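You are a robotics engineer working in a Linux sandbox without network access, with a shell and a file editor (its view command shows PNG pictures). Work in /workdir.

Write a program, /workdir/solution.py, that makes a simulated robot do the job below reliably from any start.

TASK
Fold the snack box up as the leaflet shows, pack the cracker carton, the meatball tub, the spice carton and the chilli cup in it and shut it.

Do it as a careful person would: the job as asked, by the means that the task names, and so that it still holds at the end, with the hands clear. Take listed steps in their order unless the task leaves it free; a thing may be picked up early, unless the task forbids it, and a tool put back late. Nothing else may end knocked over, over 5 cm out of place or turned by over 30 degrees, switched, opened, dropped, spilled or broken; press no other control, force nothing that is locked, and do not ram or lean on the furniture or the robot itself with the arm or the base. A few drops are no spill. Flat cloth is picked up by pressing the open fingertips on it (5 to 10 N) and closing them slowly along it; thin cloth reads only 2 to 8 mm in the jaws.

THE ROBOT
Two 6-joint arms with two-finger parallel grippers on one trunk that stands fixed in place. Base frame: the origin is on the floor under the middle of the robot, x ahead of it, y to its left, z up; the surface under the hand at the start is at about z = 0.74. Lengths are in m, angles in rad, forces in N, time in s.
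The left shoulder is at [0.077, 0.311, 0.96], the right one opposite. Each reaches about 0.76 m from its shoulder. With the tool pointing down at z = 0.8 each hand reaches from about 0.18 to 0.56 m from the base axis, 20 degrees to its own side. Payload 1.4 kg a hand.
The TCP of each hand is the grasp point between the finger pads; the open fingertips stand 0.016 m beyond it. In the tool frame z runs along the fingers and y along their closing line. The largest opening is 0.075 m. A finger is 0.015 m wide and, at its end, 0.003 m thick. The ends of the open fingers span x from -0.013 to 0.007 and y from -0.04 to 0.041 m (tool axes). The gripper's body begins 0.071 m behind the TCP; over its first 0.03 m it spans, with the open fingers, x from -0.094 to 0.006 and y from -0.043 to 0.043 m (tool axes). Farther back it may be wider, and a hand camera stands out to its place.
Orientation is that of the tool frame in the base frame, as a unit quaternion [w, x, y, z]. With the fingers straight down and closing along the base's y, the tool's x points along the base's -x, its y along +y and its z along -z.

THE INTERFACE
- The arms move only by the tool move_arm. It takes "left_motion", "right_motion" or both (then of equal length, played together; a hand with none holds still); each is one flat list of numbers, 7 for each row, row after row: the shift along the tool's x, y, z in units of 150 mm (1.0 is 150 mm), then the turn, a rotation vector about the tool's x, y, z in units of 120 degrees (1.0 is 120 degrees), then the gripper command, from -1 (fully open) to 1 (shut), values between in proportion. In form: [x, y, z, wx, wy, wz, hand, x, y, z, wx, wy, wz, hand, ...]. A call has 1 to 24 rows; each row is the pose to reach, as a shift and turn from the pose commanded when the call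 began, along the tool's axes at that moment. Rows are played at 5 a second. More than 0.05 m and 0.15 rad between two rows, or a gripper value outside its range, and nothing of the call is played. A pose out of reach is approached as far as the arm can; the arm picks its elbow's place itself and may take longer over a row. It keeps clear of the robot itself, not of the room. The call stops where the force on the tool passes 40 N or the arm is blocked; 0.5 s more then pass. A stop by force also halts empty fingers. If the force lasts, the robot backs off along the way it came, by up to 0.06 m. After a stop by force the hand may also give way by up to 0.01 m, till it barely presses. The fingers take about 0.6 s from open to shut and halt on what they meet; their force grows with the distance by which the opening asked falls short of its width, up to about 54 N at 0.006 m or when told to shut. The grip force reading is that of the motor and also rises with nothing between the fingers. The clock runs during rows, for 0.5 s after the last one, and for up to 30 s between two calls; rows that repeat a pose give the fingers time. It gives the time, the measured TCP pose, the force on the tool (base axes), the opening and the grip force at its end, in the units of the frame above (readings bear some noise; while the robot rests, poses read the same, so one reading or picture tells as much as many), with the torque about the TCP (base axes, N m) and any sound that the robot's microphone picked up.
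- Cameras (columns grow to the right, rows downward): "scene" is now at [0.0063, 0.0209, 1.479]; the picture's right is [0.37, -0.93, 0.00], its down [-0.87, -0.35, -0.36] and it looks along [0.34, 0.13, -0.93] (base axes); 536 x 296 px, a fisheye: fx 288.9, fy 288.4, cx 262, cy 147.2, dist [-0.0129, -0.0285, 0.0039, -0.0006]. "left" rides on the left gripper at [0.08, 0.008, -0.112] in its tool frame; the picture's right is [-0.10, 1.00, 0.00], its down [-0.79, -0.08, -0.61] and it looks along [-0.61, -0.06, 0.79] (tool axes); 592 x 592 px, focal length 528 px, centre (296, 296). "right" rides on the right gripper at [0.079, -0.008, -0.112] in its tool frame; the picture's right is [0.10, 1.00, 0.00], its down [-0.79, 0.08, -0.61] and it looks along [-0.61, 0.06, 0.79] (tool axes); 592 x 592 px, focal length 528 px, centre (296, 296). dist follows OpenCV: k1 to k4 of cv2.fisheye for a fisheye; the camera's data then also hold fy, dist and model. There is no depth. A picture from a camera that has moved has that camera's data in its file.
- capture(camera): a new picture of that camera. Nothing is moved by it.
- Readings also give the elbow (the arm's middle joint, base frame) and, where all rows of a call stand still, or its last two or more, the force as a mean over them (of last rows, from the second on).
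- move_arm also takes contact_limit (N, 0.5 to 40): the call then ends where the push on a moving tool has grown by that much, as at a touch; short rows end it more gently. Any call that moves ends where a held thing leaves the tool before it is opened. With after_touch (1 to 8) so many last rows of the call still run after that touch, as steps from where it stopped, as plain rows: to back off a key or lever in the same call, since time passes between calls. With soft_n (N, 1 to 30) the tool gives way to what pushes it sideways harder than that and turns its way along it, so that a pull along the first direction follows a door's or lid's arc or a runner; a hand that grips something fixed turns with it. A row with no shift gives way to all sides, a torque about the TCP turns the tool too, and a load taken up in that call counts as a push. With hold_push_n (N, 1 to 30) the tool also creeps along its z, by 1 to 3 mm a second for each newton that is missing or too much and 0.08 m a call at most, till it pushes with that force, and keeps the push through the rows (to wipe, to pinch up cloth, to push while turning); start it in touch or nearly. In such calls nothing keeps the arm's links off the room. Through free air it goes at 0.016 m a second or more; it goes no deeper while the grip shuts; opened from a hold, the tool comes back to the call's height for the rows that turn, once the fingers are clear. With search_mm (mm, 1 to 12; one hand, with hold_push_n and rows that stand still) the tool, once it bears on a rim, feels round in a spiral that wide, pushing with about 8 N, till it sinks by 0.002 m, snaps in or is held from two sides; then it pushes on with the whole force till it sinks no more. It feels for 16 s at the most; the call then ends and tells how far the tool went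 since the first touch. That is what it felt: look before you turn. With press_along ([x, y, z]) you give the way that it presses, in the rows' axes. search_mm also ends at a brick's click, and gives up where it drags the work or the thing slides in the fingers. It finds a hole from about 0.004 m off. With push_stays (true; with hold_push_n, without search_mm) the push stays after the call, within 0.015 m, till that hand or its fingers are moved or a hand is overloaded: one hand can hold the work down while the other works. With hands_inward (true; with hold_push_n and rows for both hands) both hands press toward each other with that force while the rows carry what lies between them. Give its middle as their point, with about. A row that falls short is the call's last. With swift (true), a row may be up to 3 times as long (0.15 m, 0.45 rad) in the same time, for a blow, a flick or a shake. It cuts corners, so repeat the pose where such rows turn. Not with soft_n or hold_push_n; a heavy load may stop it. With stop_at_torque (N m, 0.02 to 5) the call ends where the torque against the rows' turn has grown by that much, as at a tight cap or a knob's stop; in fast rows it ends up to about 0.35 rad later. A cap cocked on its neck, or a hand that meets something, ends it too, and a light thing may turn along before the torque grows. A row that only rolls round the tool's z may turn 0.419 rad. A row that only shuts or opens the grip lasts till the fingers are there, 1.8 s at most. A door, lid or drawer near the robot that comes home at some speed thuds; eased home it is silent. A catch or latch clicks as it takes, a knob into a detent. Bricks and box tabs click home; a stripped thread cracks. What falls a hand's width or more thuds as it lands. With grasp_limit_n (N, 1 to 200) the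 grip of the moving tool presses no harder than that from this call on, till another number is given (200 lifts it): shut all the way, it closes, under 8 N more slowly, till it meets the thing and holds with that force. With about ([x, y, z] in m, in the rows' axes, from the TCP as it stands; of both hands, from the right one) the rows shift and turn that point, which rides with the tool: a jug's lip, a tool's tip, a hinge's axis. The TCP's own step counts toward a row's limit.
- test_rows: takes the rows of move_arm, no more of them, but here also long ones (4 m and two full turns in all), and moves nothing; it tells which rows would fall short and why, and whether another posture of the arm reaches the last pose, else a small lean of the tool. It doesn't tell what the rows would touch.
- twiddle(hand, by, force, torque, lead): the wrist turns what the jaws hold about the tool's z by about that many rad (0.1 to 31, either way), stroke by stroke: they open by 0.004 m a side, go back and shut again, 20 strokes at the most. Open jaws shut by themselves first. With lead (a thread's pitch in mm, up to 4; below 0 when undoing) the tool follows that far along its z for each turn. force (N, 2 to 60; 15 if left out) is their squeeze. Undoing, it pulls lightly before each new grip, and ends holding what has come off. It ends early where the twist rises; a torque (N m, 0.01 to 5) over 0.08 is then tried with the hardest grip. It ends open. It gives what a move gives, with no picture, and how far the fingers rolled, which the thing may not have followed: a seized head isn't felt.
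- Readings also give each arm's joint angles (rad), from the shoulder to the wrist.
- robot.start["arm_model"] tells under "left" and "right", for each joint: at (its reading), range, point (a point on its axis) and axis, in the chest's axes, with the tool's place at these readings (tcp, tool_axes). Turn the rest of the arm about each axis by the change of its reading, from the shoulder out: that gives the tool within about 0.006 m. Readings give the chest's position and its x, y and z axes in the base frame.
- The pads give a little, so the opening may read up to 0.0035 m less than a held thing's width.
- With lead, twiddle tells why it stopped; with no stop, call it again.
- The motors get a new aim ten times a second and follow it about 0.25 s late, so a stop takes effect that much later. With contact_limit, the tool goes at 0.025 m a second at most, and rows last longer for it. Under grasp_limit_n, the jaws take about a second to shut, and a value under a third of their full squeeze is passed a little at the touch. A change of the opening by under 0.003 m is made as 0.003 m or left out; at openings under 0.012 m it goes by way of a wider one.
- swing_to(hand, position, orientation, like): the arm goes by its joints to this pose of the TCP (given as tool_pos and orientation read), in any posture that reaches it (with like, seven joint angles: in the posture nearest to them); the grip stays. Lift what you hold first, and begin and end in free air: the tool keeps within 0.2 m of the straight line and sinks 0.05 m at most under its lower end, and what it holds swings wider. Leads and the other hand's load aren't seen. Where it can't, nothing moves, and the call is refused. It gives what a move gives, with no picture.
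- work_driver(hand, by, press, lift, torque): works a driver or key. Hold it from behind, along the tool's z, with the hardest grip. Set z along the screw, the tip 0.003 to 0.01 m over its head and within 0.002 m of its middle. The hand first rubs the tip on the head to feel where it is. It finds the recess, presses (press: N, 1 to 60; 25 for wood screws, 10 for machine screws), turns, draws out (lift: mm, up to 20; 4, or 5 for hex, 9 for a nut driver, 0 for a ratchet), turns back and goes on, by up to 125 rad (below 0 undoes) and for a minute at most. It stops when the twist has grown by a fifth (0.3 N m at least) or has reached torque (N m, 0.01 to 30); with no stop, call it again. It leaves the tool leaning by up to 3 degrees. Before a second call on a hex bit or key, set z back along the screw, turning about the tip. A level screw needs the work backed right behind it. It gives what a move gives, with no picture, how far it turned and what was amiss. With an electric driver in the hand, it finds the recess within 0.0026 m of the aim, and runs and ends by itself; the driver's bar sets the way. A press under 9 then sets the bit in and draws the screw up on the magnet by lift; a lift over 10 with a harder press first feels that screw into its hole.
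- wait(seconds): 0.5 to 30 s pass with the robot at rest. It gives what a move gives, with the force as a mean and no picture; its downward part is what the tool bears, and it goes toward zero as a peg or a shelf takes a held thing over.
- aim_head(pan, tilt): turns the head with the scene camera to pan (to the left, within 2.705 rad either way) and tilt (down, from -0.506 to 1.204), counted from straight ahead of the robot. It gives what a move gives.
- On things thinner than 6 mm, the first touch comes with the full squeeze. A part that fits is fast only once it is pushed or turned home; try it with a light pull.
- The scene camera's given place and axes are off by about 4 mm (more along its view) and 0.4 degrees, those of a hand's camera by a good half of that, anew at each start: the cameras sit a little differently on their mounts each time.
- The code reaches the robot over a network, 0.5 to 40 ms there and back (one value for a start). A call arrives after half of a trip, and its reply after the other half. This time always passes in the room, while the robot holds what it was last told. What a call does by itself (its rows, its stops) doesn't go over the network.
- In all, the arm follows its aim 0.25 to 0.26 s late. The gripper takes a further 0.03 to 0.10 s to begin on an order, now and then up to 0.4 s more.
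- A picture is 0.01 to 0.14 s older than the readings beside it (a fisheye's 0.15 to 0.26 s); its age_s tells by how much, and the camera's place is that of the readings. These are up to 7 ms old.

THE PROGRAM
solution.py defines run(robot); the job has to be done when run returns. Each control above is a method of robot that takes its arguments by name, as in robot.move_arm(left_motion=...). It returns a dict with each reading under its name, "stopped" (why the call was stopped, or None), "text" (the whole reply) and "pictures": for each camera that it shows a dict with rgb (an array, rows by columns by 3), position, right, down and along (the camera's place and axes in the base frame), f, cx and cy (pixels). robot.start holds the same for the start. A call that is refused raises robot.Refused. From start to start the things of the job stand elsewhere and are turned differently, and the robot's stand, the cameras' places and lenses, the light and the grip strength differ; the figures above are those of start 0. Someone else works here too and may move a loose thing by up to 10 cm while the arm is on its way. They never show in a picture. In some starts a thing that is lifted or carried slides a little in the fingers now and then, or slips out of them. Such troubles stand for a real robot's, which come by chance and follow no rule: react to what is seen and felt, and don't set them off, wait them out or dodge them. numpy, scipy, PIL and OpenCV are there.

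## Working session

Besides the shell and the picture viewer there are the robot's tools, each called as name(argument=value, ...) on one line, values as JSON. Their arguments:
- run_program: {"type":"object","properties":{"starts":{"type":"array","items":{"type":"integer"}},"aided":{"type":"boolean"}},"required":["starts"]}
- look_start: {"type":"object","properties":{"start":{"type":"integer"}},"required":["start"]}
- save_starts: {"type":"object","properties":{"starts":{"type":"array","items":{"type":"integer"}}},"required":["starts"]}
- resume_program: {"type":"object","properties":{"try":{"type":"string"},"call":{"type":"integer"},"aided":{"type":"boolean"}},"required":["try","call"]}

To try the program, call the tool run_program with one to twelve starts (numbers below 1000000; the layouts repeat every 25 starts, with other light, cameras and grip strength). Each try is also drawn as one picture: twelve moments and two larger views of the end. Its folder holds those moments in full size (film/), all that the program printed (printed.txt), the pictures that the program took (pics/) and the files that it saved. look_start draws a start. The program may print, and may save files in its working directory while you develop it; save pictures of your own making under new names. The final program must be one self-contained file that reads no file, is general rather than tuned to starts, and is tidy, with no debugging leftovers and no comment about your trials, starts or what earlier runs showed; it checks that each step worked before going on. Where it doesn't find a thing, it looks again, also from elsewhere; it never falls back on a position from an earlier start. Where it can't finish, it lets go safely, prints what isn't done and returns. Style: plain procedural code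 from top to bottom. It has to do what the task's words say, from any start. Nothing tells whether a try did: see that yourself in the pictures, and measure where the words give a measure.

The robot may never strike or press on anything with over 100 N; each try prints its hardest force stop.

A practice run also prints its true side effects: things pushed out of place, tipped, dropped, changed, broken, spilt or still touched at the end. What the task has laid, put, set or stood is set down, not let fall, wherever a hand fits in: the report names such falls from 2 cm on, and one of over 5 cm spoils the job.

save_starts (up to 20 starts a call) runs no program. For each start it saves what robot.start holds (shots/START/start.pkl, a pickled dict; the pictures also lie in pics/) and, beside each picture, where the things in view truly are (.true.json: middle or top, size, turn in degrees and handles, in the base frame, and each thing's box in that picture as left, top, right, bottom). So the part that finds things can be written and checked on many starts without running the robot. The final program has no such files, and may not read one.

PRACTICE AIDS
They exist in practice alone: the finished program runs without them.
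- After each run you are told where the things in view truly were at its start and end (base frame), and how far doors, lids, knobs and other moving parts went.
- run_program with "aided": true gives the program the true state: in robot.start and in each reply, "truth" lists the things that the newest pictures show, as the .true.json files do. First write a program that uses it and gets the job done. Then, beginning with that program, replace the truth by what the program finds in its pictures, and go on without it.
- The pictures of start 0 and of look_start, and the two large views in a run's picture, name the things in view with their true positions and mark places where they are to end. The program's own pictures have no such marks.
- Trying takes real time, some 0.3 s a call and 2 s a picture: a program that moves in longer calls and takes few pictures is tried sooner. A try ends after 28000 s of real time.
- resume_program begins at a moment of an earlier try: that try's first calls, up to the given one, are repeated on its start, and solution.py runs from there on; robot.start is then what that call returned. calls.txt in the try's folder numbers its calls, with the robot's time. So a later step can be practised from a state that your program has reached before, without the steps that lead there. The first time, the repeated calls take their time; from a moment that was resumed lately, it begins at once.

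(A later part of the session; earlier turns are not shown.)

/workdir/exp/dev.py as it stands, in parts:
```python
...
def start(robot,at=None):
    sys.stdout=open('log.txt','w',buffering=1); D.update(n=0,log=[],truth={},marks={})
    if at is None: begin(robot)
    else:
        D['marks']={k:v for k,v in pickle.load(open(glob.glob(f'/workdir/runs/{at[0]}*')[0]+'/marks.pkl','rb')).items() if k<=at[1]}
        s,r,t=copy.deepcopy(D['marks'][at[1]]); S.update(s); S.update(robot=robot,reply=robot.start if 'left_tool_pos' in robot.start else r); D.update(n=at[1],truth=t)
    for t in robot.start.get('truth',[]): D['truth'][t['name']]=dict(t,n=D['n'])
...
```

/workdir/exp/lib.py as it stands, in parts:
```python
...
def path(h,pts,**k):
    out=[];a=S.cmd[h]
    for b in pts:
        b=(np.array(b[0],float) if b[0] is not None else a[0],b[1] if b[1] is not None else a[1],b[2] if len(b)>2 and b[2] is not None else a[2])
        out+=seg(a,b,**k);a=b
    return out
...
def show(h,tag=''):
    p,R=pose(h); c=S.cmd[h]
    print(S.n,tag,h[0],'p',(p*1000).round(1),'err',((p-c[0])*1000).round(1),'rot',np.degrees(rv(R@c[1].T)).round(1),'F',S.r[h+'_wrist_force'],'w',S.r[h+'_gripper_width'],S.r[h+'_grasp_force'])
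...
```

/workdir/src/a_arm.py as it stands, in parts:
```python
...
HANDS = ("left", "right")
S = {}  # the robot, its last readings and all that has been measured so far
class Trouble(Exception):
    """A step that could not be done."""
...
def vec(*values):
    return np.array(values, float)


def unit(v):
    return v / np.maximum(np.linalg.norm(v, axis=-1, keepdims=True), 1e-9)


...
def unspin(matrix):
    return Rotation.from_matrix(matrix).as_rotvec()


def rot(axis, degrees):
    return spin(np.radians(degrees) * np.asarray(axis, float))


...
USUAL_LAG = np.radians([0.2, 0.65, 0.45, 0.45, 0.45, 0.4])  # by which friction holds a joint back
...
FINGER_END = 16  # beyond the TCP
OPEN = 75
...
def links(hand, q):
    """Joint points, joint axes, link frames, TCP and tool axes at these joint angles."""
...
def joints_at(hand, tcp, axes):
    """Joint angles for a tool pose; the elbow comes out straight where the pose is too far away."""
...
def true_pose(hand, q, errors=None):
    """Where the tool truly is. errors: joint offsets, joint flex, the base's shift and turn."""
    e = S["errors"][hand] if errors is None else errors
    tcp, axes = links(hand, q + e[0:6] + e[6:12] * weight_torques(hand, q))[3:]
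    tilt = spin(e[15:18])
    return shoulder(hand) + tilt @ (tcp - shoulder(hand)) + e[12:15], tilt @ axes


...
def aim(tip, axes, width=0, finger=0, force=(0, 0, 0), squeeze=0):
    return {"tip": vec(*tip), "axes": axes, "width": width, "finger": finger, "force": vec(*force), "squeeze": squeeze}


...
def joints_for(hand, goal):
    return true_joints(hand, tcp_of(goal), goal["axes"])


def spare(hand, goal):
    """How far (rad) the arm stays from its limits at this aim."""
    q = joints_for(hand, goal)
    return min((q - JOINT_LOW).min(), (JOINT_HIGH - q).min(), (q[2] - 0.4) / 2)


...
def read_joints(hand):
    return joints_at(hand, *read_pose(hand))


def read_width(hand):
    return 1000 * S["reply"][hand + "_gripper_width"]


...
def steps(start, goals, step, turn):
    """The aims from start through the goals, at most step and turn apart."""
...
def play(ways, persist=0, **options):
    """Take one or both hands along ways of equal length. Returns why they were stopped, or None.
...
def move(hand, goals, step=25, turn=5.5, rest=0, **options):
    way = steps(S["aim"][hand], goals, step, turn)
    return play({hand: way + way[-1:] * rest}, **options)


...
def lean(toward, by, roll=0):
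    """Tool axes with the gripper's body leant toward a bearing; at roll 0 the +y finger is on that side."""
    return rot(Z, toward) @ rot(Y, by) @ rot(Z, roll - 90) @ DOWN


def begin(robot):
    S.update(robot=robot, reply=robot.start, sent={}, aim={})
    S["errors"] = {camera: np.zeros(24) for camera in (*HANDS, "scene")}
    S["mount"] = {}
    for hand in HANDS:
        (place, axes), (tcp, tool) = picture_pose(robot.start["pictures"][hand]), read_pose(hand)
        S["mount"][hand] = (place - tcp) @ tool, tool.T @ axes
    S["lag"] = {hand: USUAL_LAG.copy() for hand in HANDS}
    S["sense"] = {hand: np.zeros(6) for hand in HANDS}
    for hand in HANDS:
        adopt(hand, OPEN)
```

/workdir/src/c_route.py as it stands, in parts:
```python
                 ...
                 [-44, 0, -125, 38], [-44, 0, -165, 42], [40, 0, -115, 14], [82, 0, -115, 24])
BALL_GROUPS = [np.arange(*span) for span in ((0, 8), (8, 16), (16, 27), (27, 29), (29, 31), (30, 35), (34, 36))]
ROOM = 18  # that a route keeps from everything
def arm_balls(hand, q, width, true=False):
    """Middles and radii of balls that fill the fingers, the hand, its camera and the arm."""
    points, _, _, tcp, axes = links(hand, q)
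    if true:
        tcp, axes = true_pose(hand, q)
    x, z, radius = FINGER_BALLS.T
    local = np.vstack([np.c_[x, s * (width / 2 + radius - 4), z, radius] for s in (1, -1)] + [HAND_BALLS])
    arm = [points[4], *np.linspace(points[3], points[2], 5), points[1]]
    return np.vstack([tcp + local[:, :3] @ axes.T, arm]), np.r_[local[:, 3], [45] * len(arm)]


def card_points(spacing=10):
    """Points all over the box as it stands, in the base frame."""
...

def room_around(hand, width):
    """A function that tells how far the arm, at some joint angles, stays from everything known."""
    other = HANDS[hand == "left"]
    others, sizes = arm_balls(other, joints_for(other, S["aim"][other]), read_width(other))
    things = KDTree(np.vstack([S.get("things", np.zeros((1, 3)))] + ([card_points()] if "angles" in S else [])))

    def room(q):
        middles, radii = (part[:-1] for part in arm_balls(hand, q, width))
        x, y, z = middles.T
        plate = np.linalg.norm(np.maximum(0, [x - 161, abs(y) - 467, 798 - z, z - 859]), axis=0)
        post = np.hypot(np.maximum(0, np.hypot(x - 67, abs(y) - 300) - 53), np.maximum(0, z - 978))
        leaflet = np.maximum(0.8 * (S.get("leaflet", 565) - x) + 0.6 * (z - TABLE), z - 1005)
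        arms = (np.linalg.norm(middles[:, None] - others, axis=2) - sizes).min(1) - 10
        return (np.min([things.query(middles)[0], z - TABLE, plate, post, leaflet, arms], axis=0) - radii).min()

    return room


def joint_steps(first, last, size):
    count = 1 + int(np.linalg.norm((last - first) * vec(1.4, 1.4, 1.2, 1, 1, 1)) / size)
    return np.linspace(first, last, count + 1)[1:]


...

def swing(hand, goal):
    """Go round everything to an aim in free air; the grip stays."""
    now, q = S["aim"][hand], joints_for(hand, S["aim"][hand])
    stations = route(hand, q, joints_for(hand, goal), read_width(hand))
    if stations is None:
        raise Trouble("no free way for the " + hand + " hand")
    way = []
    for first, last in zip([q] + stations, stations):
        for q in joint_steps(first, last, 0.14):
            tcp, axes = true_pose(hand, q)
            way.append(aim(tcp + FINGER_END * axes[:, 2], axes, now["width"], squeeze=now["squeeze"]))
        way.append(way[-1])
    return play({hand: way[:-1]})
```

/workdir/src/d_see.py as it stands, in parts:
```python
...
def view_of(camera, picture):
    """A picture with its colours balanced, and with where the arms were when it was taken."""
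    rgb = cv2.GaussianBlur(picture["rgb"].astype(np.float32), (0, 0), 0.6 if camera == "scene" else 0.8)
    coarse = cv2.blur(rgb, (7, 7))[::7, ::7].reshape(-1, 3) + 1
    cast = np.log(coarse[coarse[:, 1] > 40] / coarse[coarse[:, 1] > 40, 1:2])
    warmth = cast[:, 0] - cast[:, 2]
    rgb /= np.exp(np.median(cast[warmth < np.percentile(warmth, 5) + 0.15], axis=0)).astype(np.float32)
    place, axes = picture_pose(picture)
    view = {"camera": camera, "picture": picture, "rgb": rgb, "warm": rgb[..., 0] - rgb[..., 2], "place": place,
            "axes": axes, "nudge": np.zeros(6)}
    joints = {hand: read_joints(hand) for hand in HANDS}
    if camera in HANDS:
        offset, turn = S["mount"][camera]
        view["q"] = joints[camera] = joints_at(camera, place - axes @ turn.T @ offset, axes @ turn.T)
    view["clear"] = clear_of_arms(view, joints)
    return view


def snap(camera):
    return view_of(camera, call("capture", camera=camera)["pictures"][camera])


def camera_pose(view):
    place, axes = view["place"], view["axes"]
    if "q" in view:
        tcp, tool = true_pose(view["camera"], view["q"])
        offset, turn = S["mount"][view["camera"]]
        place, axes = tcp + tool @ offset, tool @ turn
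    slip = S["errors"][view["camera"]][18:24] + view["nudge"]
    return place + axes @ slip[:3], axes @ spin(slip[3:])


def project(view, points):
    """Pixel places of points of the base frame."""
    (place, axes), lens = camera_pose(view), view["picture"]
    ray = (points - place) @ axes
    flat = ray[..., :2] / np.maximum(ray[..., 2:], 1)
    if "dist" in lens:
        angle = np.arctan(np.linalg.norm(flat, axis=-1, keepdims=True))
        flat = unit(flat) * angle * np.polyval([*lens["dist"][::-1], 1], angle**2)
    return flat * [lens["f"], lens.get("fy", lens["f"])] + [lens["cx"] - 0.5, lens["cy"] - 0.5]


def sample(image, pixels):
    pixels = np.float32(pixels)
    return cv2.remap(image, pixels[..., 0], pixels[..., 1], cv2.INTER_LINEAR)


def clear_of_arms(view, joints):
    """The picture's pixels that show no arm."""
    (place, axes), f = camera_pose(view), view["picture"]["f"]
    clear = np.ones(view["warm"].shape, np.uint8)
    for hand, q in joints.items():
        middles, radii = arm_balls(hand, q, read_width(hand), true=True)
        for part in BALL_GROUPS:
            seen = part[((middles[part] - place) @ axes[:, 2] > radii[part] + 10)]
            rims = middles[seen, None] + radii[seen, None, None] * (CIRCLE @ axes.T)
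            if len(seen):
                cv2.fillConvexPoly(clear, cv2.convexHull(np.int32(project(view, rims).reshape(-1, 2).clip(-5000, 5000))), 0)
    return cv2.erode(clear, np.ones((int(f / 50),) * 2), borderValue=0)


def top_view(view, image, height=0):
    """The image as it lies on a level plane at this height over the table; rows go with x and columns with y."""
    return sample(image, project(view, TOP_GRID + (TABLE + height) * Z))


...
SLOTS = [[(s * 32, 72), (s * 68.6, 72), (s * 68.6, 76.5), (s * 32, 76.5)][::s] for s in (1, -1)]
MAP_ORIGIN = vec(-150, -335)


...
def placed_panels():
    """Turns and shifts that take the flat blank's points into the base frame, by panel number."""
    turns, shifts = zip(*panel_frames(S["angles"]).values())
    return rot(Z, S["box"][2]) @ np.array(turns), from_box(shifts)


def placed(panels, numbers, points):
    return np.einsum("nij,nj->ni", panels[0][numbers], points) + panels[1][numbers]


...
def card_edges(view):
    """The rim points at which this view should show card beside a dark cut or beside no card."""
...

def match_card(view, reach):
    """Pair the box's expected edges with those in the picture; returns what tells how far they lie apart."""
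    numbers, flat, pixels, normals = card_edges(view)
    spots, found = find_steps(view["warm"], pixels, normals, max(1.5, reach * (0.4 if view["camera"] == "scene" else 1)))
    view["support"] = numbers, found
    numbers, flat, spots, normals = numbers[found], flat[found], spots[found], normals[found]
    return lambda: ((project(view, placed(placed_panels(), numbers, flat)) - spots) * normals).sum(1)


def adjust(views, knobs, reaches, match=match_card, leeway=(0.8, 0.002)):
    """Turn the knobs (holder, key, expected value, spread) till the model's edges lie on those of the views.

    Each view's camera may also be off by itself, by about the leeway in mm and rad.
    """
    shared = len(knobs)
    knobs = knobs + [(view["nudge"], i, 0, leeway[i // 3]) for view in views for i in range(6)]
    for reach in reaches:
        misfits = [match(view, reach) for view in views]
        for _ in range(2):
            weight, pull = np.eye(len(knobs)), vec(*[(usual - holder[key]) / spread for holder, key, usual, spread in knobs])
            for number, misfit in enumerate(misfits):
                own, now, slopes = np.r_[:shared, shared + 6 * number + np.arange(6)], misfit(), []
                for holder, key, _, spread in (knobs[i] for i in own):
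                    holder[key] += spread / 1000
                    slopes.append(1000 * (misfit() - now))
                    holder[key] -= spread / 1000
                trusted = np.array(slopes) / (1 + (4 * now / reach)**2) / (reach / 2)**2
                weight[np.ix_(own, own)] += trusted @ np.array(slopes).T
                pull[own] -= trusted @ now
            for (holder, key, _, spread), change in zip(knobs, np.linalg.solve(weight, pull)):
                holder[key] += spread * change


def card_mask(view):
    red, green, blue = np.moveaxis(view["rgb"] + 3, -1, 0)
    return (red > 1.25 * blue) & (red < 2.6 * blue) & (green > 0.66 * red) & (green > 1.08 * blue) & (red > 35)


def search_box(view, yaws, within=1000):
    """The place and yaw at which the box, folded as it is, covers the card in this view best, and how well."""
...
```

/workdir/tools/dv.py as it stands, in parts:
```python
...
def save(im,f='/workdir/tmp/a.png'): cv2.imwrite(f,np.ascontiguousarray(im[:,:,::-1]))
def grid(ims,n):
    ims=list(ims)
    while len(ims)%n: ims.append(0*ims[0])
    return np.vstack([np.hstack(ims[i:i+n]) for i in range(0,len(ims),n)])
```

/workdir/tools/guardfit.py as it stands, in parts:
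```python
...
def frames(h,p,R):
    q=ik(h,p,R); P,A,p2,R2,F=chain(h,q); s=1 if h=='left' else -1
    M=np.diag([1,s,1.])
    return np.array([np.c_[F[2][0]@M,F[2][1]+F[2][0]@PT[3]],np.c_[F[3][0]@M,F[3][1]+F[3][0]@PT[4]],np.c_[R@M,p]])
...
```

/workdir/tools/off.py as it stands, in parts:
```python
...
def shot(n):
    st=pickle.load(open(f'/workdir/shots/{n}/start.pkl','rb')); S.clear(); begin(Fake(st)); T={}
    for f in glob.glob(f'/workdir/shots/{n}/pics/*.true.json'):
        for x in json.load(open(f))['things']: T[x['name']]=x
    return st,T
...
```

```bash
cd /workdir; python3 - <<'E'
p='/workdir/src/c_route.py'; s=open(p).read()
s=s.replace('((0, 8), (8, 16), (16, 27), (27, 29), (29, 31), (30, 35), (34, 36))','((0, 8), (8, 16), (16, 27), (27, 29), (29, 32), (31, 36), (35, 37))')
s=s.replace('''    points, _, _, tcp, axes = links(hand, q)
    if true:''','''    points, _, frames, tcp, axes = links(hand, q)
    if true:''')
s=s.replace('arm = [points[4], *np.linspace','arm = [points[4] + 58 * frames[3][0][:, 2], points[4], *np.linspace')
a=s.index('def room_around'); b=s.index('def joint_steps')
s=s[:a]+'''def room_around(hand, width):
    """A function that tells how far the arm, at some joint angles, stays from everything known."""
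    other = HANDS[hand == "left"]
    others, sizes = arm_balls(other, joints_for(other, S["aim"][other]), read_width(other))
    things = KDTree(np.vstack([*S["things"].values(), card_points()]))

    def room(q):
        middles, radii = arm_balls(hand, q, width)
        upper_arm, middles, radii = np.linspace(*middles[-2:], 8), middles[:-1], radii[:-1]
        x, y, z = middles.T
        plate = np.linalg.norm(np.maximum(0, [x - 161, abs(y) - 467, 798 - z, z - 859]), axis=0)
        post = np.hypot(np.maximum(0, np.hypot(x - 67, abs(y) - 300) - 53), np.maximum(0, z - 978))
        arms = (np.linalg.norm(middles[:, None] - others, axis=2) - sizes).min(1) - 10
        own = np.linalg.norm(middles[:29, None] - upper_arm, axis=2).min(1) - 45 - radii[:29]
        return min(own.min(), (np.min([things.query(middles)[0], z - TABLE, plate, post, arms], axis=0) - radii).min())

    return room


'''+s[b:]
open(p,'w').write(s)
p='/workdir/src/a_arm.py'; s=open(p).read()
s=s.replace('S.update(robot=robot, reply=robot.start, sent={}, aim={})','S.update(robot=robot, reply=robot.start, sent={}, aim={}, mount={}, lens={}, things={})')
s=s.replace('''    S["mount"] = {}
''','').replace('''tool.T @ axes
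''','''tool.T @ axes
        S["lens"][hand] = {key: robot.start["pictures"][hand][key] for key in ("f", "cx", "cy")}
''')
open(p,'w').write(s)
p='/workdir/src/d_see.py'; s=open(p).read()
s=s.replace('''    view = {"camera": camera, "picture": picture, "rgb": rgb, "warm": rgb[..., 0] - rgb[..., 2], "place": place,
            "axes": axes, "nudge": np.zeros(6)}
    joints = {hand: read_joints(hand) for hand in HANDS}
''','''    view = {"camera": camera, "lens": picture, "rgb": rgb, "warm": rgb[..., 0] - rgb[..., 2], "pose": (place, axes),
            "nudge": np.zeros(6)}
''').replace('view["q"] = joints[camera] = joints_at','view["q"] = joints_at').replace('clear_of_arms(view, joints)\n    return view','clear_of_arms(view, rgb.shape[:2])\n    return view')
s=s.replace('''    place, axes = view["place"], view["axes"]
    if "q" in view:
        tcp, tool = true_pose(view["camera"], view["q"])
        offset, turn = S["mount"][view["camera"]]
        place, axes = tcp + tool @ offset, tool @ turn
''','''    if view["camera"] in HANDS:
        tcp, tool = true_pose(view["camera"], view["q"])
        offset, turn = S["mount"][view["camera"]]
        place, axes = tcp + tool @ offset, tool @ turn
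    else:
        place, axes = view["pose"]
''').replace('view["picture"]','view["lens"]')
s=s.replace('def clear_of_arms(view, joints):','def clear_of_arms(view, size):').replace('''    clear = np.ones(view["warm"].shape, np.uint8)
    for hand, q in joints.items():
        middles, radii = arm_balls(hand, q, read_width(hand), true=True)
''','''    clear = np.ones(size, np.uint8)
    for hand in HANDS:
        own = hand == view["camera"]
        middles, radii = arm_balls(hand, view["q"] if own else read_joints(hand), OPEN if own else read_width(hand), true=True)
        clear[int(0.78 * size[0]):] *= not own
''')
a=s.index('def adjust'); b=s.index('def card_mask')
s=s[:a]+'''def own_knobs(view, leeway):
    """A view's camera may be off by itself, by about the leeway in mm and rad."""
    return [(view["nudge"], i, 0, leeway[i // 3]) for i in range(6)]


def slopes_of(misfit, knobs):
    """The misfit, and how it changes when each knob (holder, key, expected value, spread) is turned by its spread."""
    now, slopes = misfit(), []
    for holder, key, _, spread in knobs:
        holder[key] += spread / 1000
        slopes.append(1000 * (misfit() - now))
        holder[key] -= spread / 1000
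    return now, np.array(slopes)


def adjust(views, knobs, reaches, match=match_card, leeway=LEEWAY):
    """Turn the knobs till the model's edges lie on those of the views."""
    shared = len(knobs)
    knobs = knobs + [knob for view in views for knob in own_knobs(view, leeway)]
    for reach in reaches:
        misfits = [match(view, reach) for view in views]
        for _ in range(2):
            weight, pull = np.eye(len(knobs)), vec(*[(usual - holder[key]) / spread for holder, key, usual, spread in knobs])
            for number, misfit in enumerate(misfits):
                own = np.r_[:shared, shared + 6 * number + np.arange(6)]
                now, slopes = slopes_of(misfit, [knobs[i] for i in own])
                trusted = slopes / (1 + (4 * now / reach)**2) / (reach / 2)**2
                weight[np.ix_(own, own)] += trusted @ slopes.T
                pull[own] -= trusted @ now
            for (holder, key, _, spread), change in zip(knobs, np.linalg.solve(weight, pull)):
                holder[key] += spread * change


'''+s[b:]
s=s.replace('''    view["support"] = numbers, found
    numbers, flat, spots, normals = numbers[found], flat[found], spots[found], normals[found]
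    return lambda: ((project(view, placed(placed_panels(), numbers, flat)) - spots) * normals).sum(1)
''','''    view["support"] = numbers, found
    return misfit_of(view, numbers[found], flat[found], spots[found], normals[found])
''').replace('''def match_card(view, reach):
    """Pair the box's expected edges with those in the picture; returns what tells how far they lie apart."""
''','''def misfit_of(view, numbers, flat, spots, normals):
    return lambda: ((project(view, placed(placed_panels(), numbers, flat)) - spots) * normals).sum(1)


def match_card(view, reach):
    """Pair the box's expected edges with those in the picture; returns what tells how far they lie apart."""
''').replace('MAP_ORIGIN = vec(-150, -335)','MAP_ORIGIN = vec(-150, -335)\nLEEWAY = (0.6, 0.0015)')
open(p,'w').write(s)
E
cat > src/e_look.py <<'E'


# ------------------------------------------------------------------ looking

USUAL_ERRORS = vec(0, 0.005, 0, 0.035, 0, 0, 0, 0.0005, 0.002, 0.009, 0.009, 0, *[0] * 12)
ERROR_SPREAD = vec(*[0.02] * 3, *[0.04] * 3, 1e-6, 0.002, 0.003, 0.012, 0.015, 0.01, *[10] * 3, *[0.012] * 3, *[2.5] * 3, *[0.004] * 3)
PARKED = {"left": aim([250, 500, 980], lean(225, 15, -90), OPEN), "right": aim([200, -600, 980], lean(115, 15, -90), OPEN)}


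def set_jaws(hand, width, force=None):
    limit = {"grasp_limit_n": force} if force else {}
    move(hand, [dict(S["aim"][hand], width=width, squeeze=0)], rest=2, **limit)


def outlooks(hand, targets, count, far):
    """Aims in free air from which the hand's camera sees one of the targets steeply from above."""
    chance, room, goals = np.random.default_rng(S.setdefault("looks", 0)), room_around(hand, OPEN), []
    offset, turn = S["mount"][hand]
    S["looks"] += 1
    for _ in range(4000):
        axes = lean(*chance.uniform([0, 0, 0], [360, 50, 360]))
        sight = axes @ turn @ unit(vec(0, -0.2, 1))
        goal = aim(chance.choice(targets) - chance.uniform(*far) * sight + axes @ (FINGER_END * Z - offset), axes, OPEN)
        if sight[2] < -0.64 and spare(hand, goal) > 0.2 and room(joints_for(hand, goal)) > 35:
            goals.append(goal)
            if len(goals) == count:
                break
    return goals


def telling_views(hand, goals, knobs, count, haste):
    """Those of the aims whose pictures together tell most about the knobs, in a short round."""
    news, q, known, chosen = [], joints_for(hand, S["aim"][hand]), np.eye(len(knobs)), []
    for goal in goals:
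        view = {"camera": hand, "lens": S["lens"][hand], "q": joints_for(hand, goal), "nudge": np.zeros(6)}
        view["clear"] = clear_of_arms(view, (int(2 * view["lens"]["cy"]), int(2 * view["lens"]["cx"])))
        slopes = slopes_of(misfit_of(view, *card_edges(view)), knobs + own_knobs(view, LEEWAY))[1] / 3
        shared, own = slopes[:-6], slopes[-6:]
        news.append((shared @ shared.T - shared @ own.T @ np.linalg.solve(own @ own.T + np.eye(6), own @ shared.T), view["q"], goal))
    for _ in range(min(count, len(news))):
        gains = [np.linalg.slogdet(known + told)[1] - haste * np.linalg.norm(place - q) for told, place, _ in news]
        chosen.append(news.pop(np.argmax(gains)))
        known = known + chosen[-1][0]
    while chosen:
        _, q, goal = chosen.pop(np.argmin([np.linalg.norm(place - q) for _, place, _ in chosen]))
        yield goal


def snap_from(hand, goal):
    """A view from this aim, or None where the arm doesn't get there."""
    if read_width(hand) < OPEN - 3:
        set_jaws(hand, OPEN)
    try:
        if swing(hand, goal, rest=3) is None:
            return snap(hand)
    except Trouble:
        return None


def support(views, panels=tuple(PANELS)):
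    """How many of the panels' edge points the views show where they are expected, and how many they should show."""
    for view in views:
        match_card(view, 3)
    numbers, found = (np.concatenate(part) for part in zip(*[view["support"] for view in views]))
    among = np.isin(numbers, [list(PANELS).index(name) for name in panels])
    return found[among].sum(), among.sum()


def register(view):
    """Find by how much the camera of this view is off, the box's place being known. Tells whether that worked."""
    seeming, (place, axes) = search_box(view, S["box"][2] + np.arange(-8, 9, 2), 60)[0], camera_pose(view)
    turn = rot(Z, S["box"][2] - seeming[2])
    moved = turn @ (place - [*seeming[:2], 0]) + [*S["box"][:2], 0]
    view["nudge"][:] = *((moved - place) @ axes), *unspin(axes.T @ turn @ axes)
    adjust([view], [], (20, 14, 8, 5, 3), leeway=(15, 0.05))
    found, expected = support([view])
    return found > max(40, 0.7 * expected)


def calibrate(hand):
    """Learn where the hand truly is, and how its joints drag, from views of the flat blank."""
    errors, views, drags = S["errors"][hand], [], []
    errors[:] = USUAL_ERRORS
    knobs = [(errors, i, USUAL_ERRORS[i], ERROR_SPREAD[i]) for i in range(24)]
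    for _ in range(3):
        for goal in telling_views(hand, outlooks(hand, card_points(), 70, (200, 330)), knobs, 11 - len(views), 0):
            view = snap_from(hand, goal)
            if view and register(view):
                views.append(view)
                drags.append((joints_at(hand, *S["sent"][hand]) - view["q"]) * S["sense"][hand])
                adjust(views, knobs, (4,))
        if len(views) >= 9:
            adjust(views, knobs, (3, 2))
            S["lag"][hand] = np.clip(np.median(drags, axis=0), 0, 3 * USUAL_LAG)
            return views
    raise Trouble("the " + hand + " hand's camera does not show the blank well enough")
E
python3 - <<'E'
p='/workdir/src/c_route.py'; s=open(p).read()
s=s.replace('def swing(hand, goal):','def swing(hand, goal, rest=0):').replace('return play({hand: way[:-1]})','return play({hand: way[:-1] + way[-1:] * rest})')
open(p,'w').write(s)
E
cat runs/026_start4/solution.py | tail -15
```

```text
    try:
        S['errors']=pickle.load(open('/workdir/tmp/err4.pkl','rb'))
        swing('left',aim([250,500,980],lean(225,15,-90),75)); swing('right',aim([200,-600,980],lean(115,15,-90),75))
        call('aim_head',pan=-0.4,tilt=1.1); mark('parked')
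        for h,c,az in(('right',[390,-300,860],180),('left',[380,0,860],135)):
            swing(h,aim(c,lean(az,20,-90)))
            for i in range(8):
                g=aim(c+rng.uniform(-1,1,3)*[50,50,30],lean(az+rng.uniform(-30,30),rng.uniform(15,35),-90+rng.uniform(-30,30)),75)
                for k in range(3):
                    q0=read_joints(h); move(h,[g],step=25 if i%2 else 10); q=read_joints(h)
                    out.append((h,i,k,q0,q,joints_at(h,*S['sent'][h]),joints_for(h,g)))
                    print(h[0],i,k,'err',read_tip(h)-g['tip'],'moved',*['%6.2f'%a for a in np.degrees(q-q0)],'lag',*['%5.2f'%a for a in np.degrees(out[-1][5]-q)])
            swing(h,aim([250,500,980],lean(225,15,-90),75) if h=='left' else aim([200,-600,980],lean(115,15,-90),75))
        pickle.dump(out,open('lag.pkl','wb'))
    finally: finish()
```

```bash
cd /workdir; cat > src/f_survey.py <<'E'


# ------------------------------------------------------------------ the surroundings

LEAFLET = vec(193, 420, 265)  # how far it leans back, its width and its height
BOARD_TOP = 9


def brightness(view):
    return np.log(view["rgb"].mean(2) + 10)


def find_table_edge(view):
    """The x from which on the table lies: the farthest line across the top view at which the brightness steps."""
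    image = top_view(view, np.where(view["clear"] & ~card_mask(view), brightness(view), np.nan).astype(np.float32))
    steps_seen = [0]
    for slope in np.linspace(-0.06, 0.06, 13):
        sheared = cv2.warpAffine(image, np.float32([[1, 0, 0], [slope, 1, -200 * slope]]), image.shape[::-1])[:130, 100:380]
        step = sheared[2:] - sheared[:-2]
        strong = np.maximum((step > 0.08).sum(1), (step < -0.08).sum(1)) > np.maximum(40, 0.7 * np.isfinite(step).sum(1))
        steps_seen += list(TOP_STEP * np.flatnonzero(strong))
    return max(steps_seen)


def leaflet_points(x, y, yaw, across, up):
    return vec(x, y, TABLE) + np.stack([up, across, up], -1) * LEAFLET @ rot(Z, yaw).T


def find_leaflet(view):
    """Points all over the leaflet: the leaning sheet whose rim is brighter than what lies beside it."""
    image, best = np.where(view["clear"], brightness(view), np.nan).astype(np.float32), (-np.inf,)
    run, ends = np.linspace(0.02, 0.98, 16), np.ones(16)
    across, up = np.r_[run - 0.5, -ends / 2, ends / 2], np.r_[0 * ends, run * 0.8, run * 0.8]
    inward = np.r_[0 * ends, ends, -ends] * 0.015, np.r_[ends, 0 * ends, 0 * ends] * 0.02
    places = np.mgrid[480:840:5, -540:160:6, 0:1].reshape(3, -1, 1).transpose(1, 2, 0)
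    for yaw in range(-36, 37, 2):
        inner, outer = (sample(image, project(view, places + leaflet_points(0, 0, yaw, across + s * inward[0], up + s * inward[1])))
                        for s in (1, -1))
        scores = np.nan_to_num(np.clip(inner - outer, -0.15, 0.15) - 0.04).sum(1)
        best = max(best, (scores.max(), *places[scores.argmax(), 0, :2], yaw))
    return leaflet_points(*best[1:], *np.mgrid[-0.5:0.51:0.025, 0:1.01:0.025].reshape(2, -1))


def board_mask(view):
    red, green, blue = np.moveaxis(view["rgb"] + 3, -1, 0)
    return (green > 2.2 * blue) & (red > green) & (red < 1.7 * green)


def find_board(view):
    """The outline of the yellow board that the goods stand on."""
    yellow = top_view(view, np.uint8(board_mask(view)), BOARD_TOP)
    _, labels, sizes, _ = cv2.connectedComponentsWithStats(cv2.morphologyEx(yellow, cv2.MORPH_OPEN, np.ones((2, 2))))
    if len(sizes) < 2:
        raise Trouble("the goods' board is not in view")
    return cv2.boxPoints(cv2.minAreaRect(np.float32(TOP_GRID[labels == 1 + sizes[1:, 4].argmax(), :2])))
E
cat > tmp/t2.py <<'E'
import sys; sys.path.insert(0,'/workdir/tools')
from off import *
ims=[]
for n in range(25):
    st,T=shot(n); S['angles']={c:0. for c in CREASES}; S['box']=vec(400,-200,0); t=time.time()
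    v=view_of('scene',st['pictures']['scene']); e=find_table_edge(v); L=find_leaflet(v); B=find_board(v)
    print(n,e,L[0],L[-41],'%.1f'%(time.time()-t))
    im=np.clip(v['rgb'],0,255).astype(np.uint8).copy()
    pl=lambda P,c:cv2.polylines(im,[np.int32(project(v,np.array(P,float)))],False,c,1)
    pl([[e,y,740] for y in range(-500,400,50)],(255,0,0)); pl(L[[40,0,-41,-1]],(0,0,255)); pl(np.c_[np.r_[B,B[:1]],[749]*5],(0,255,0))
    ims.append(cv2.resize(im[:,60:500],(320,215),interpolation=cv2.INTER_AREA))
save(grid(ims,5))
E
python3 tmp/t2.py
```

```text
0 201 [ 660.4 -599.5  740. ] [ 689.6 -180.5  740. ] 4.5
1 0 [ 536.3 -505.4  740. ] [623.7 -94.6 740. ] 4.9
2 249 [ 436.3 -415.4  740. ] [523.7  -4.6 740. ] 4.9
3 195 [ 545.4 -377.5  740. ] [574.6  41.5 740. ] 4.4
4 0 [ 536.3 -463.4  740. ] [623.7 -52.6 740. ] 4.2
5 294 [ 675.8 -394.   740. ] [734.2  22.  740. ] 4.1
6 201 [ 577.3 -353.9  740. ] [562.7  65.9 740. ] 5.0
7 249 [ 632.7 -413.9  740. ] [647.3   5.9 740. ] 4.7
8 297 [ 733.  -538.8  740. ] [ 777.  -121.2  740. ] 4.3
9 0 [ 526.3 -325.4  740. ] [613.7  85.4 740. ] 4.4
10 291 [ 717.  -388.8  740. ] [673.   28.8 740. ] 4.3
11 0 [ 547.1 -471.9  740. ] [662.9 -68.1 740. ] 5.0
12 201 [ 574.6 -353.5  740. ] [545.4  65.5 740. ] 5.0
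13 240 [ 625.4 -389.5  740. ] [654.6  29.5 740. ] 4.3
14 249 [ 413.2 -485.3  740. ] [556.8 -90.7 740. ] 4.4
15 198 [ 668.  -526.8  740. ] [ 712.  -109.2  740. ] 4.3
16 270 [ 737.  -406.8  740. ] [693.   10.8 740. ] 4.7
17 258 [ 661.6 -673.9  740. ] [ 908.4 -334.1  740. ] 4.7
18 288 [ 635.8 -556.   740. ] [ 694.2 -140.   740. ] 4.7
19 0 [ 587.7 -491.9  740. ] [602.3 -72.1 740. ] 4.9
20 0 [ 610.8 -490.   740. ] [669.2 -74.  740. ] 4.7
21 306 [ 632.4 -360.1  740. ] [397.6 -11.9 740. ] 4.3
22 246 [ 620.4 -335.5  740. ] [649.6  83.5 740. ] 4.6
23 249 [ 680.8 -502.   740. ] [739.2 -86.  740. ] 4.6
24 246 [ 747.  -310.8  740. ] [703.  106.8 740. ] 4.6
```

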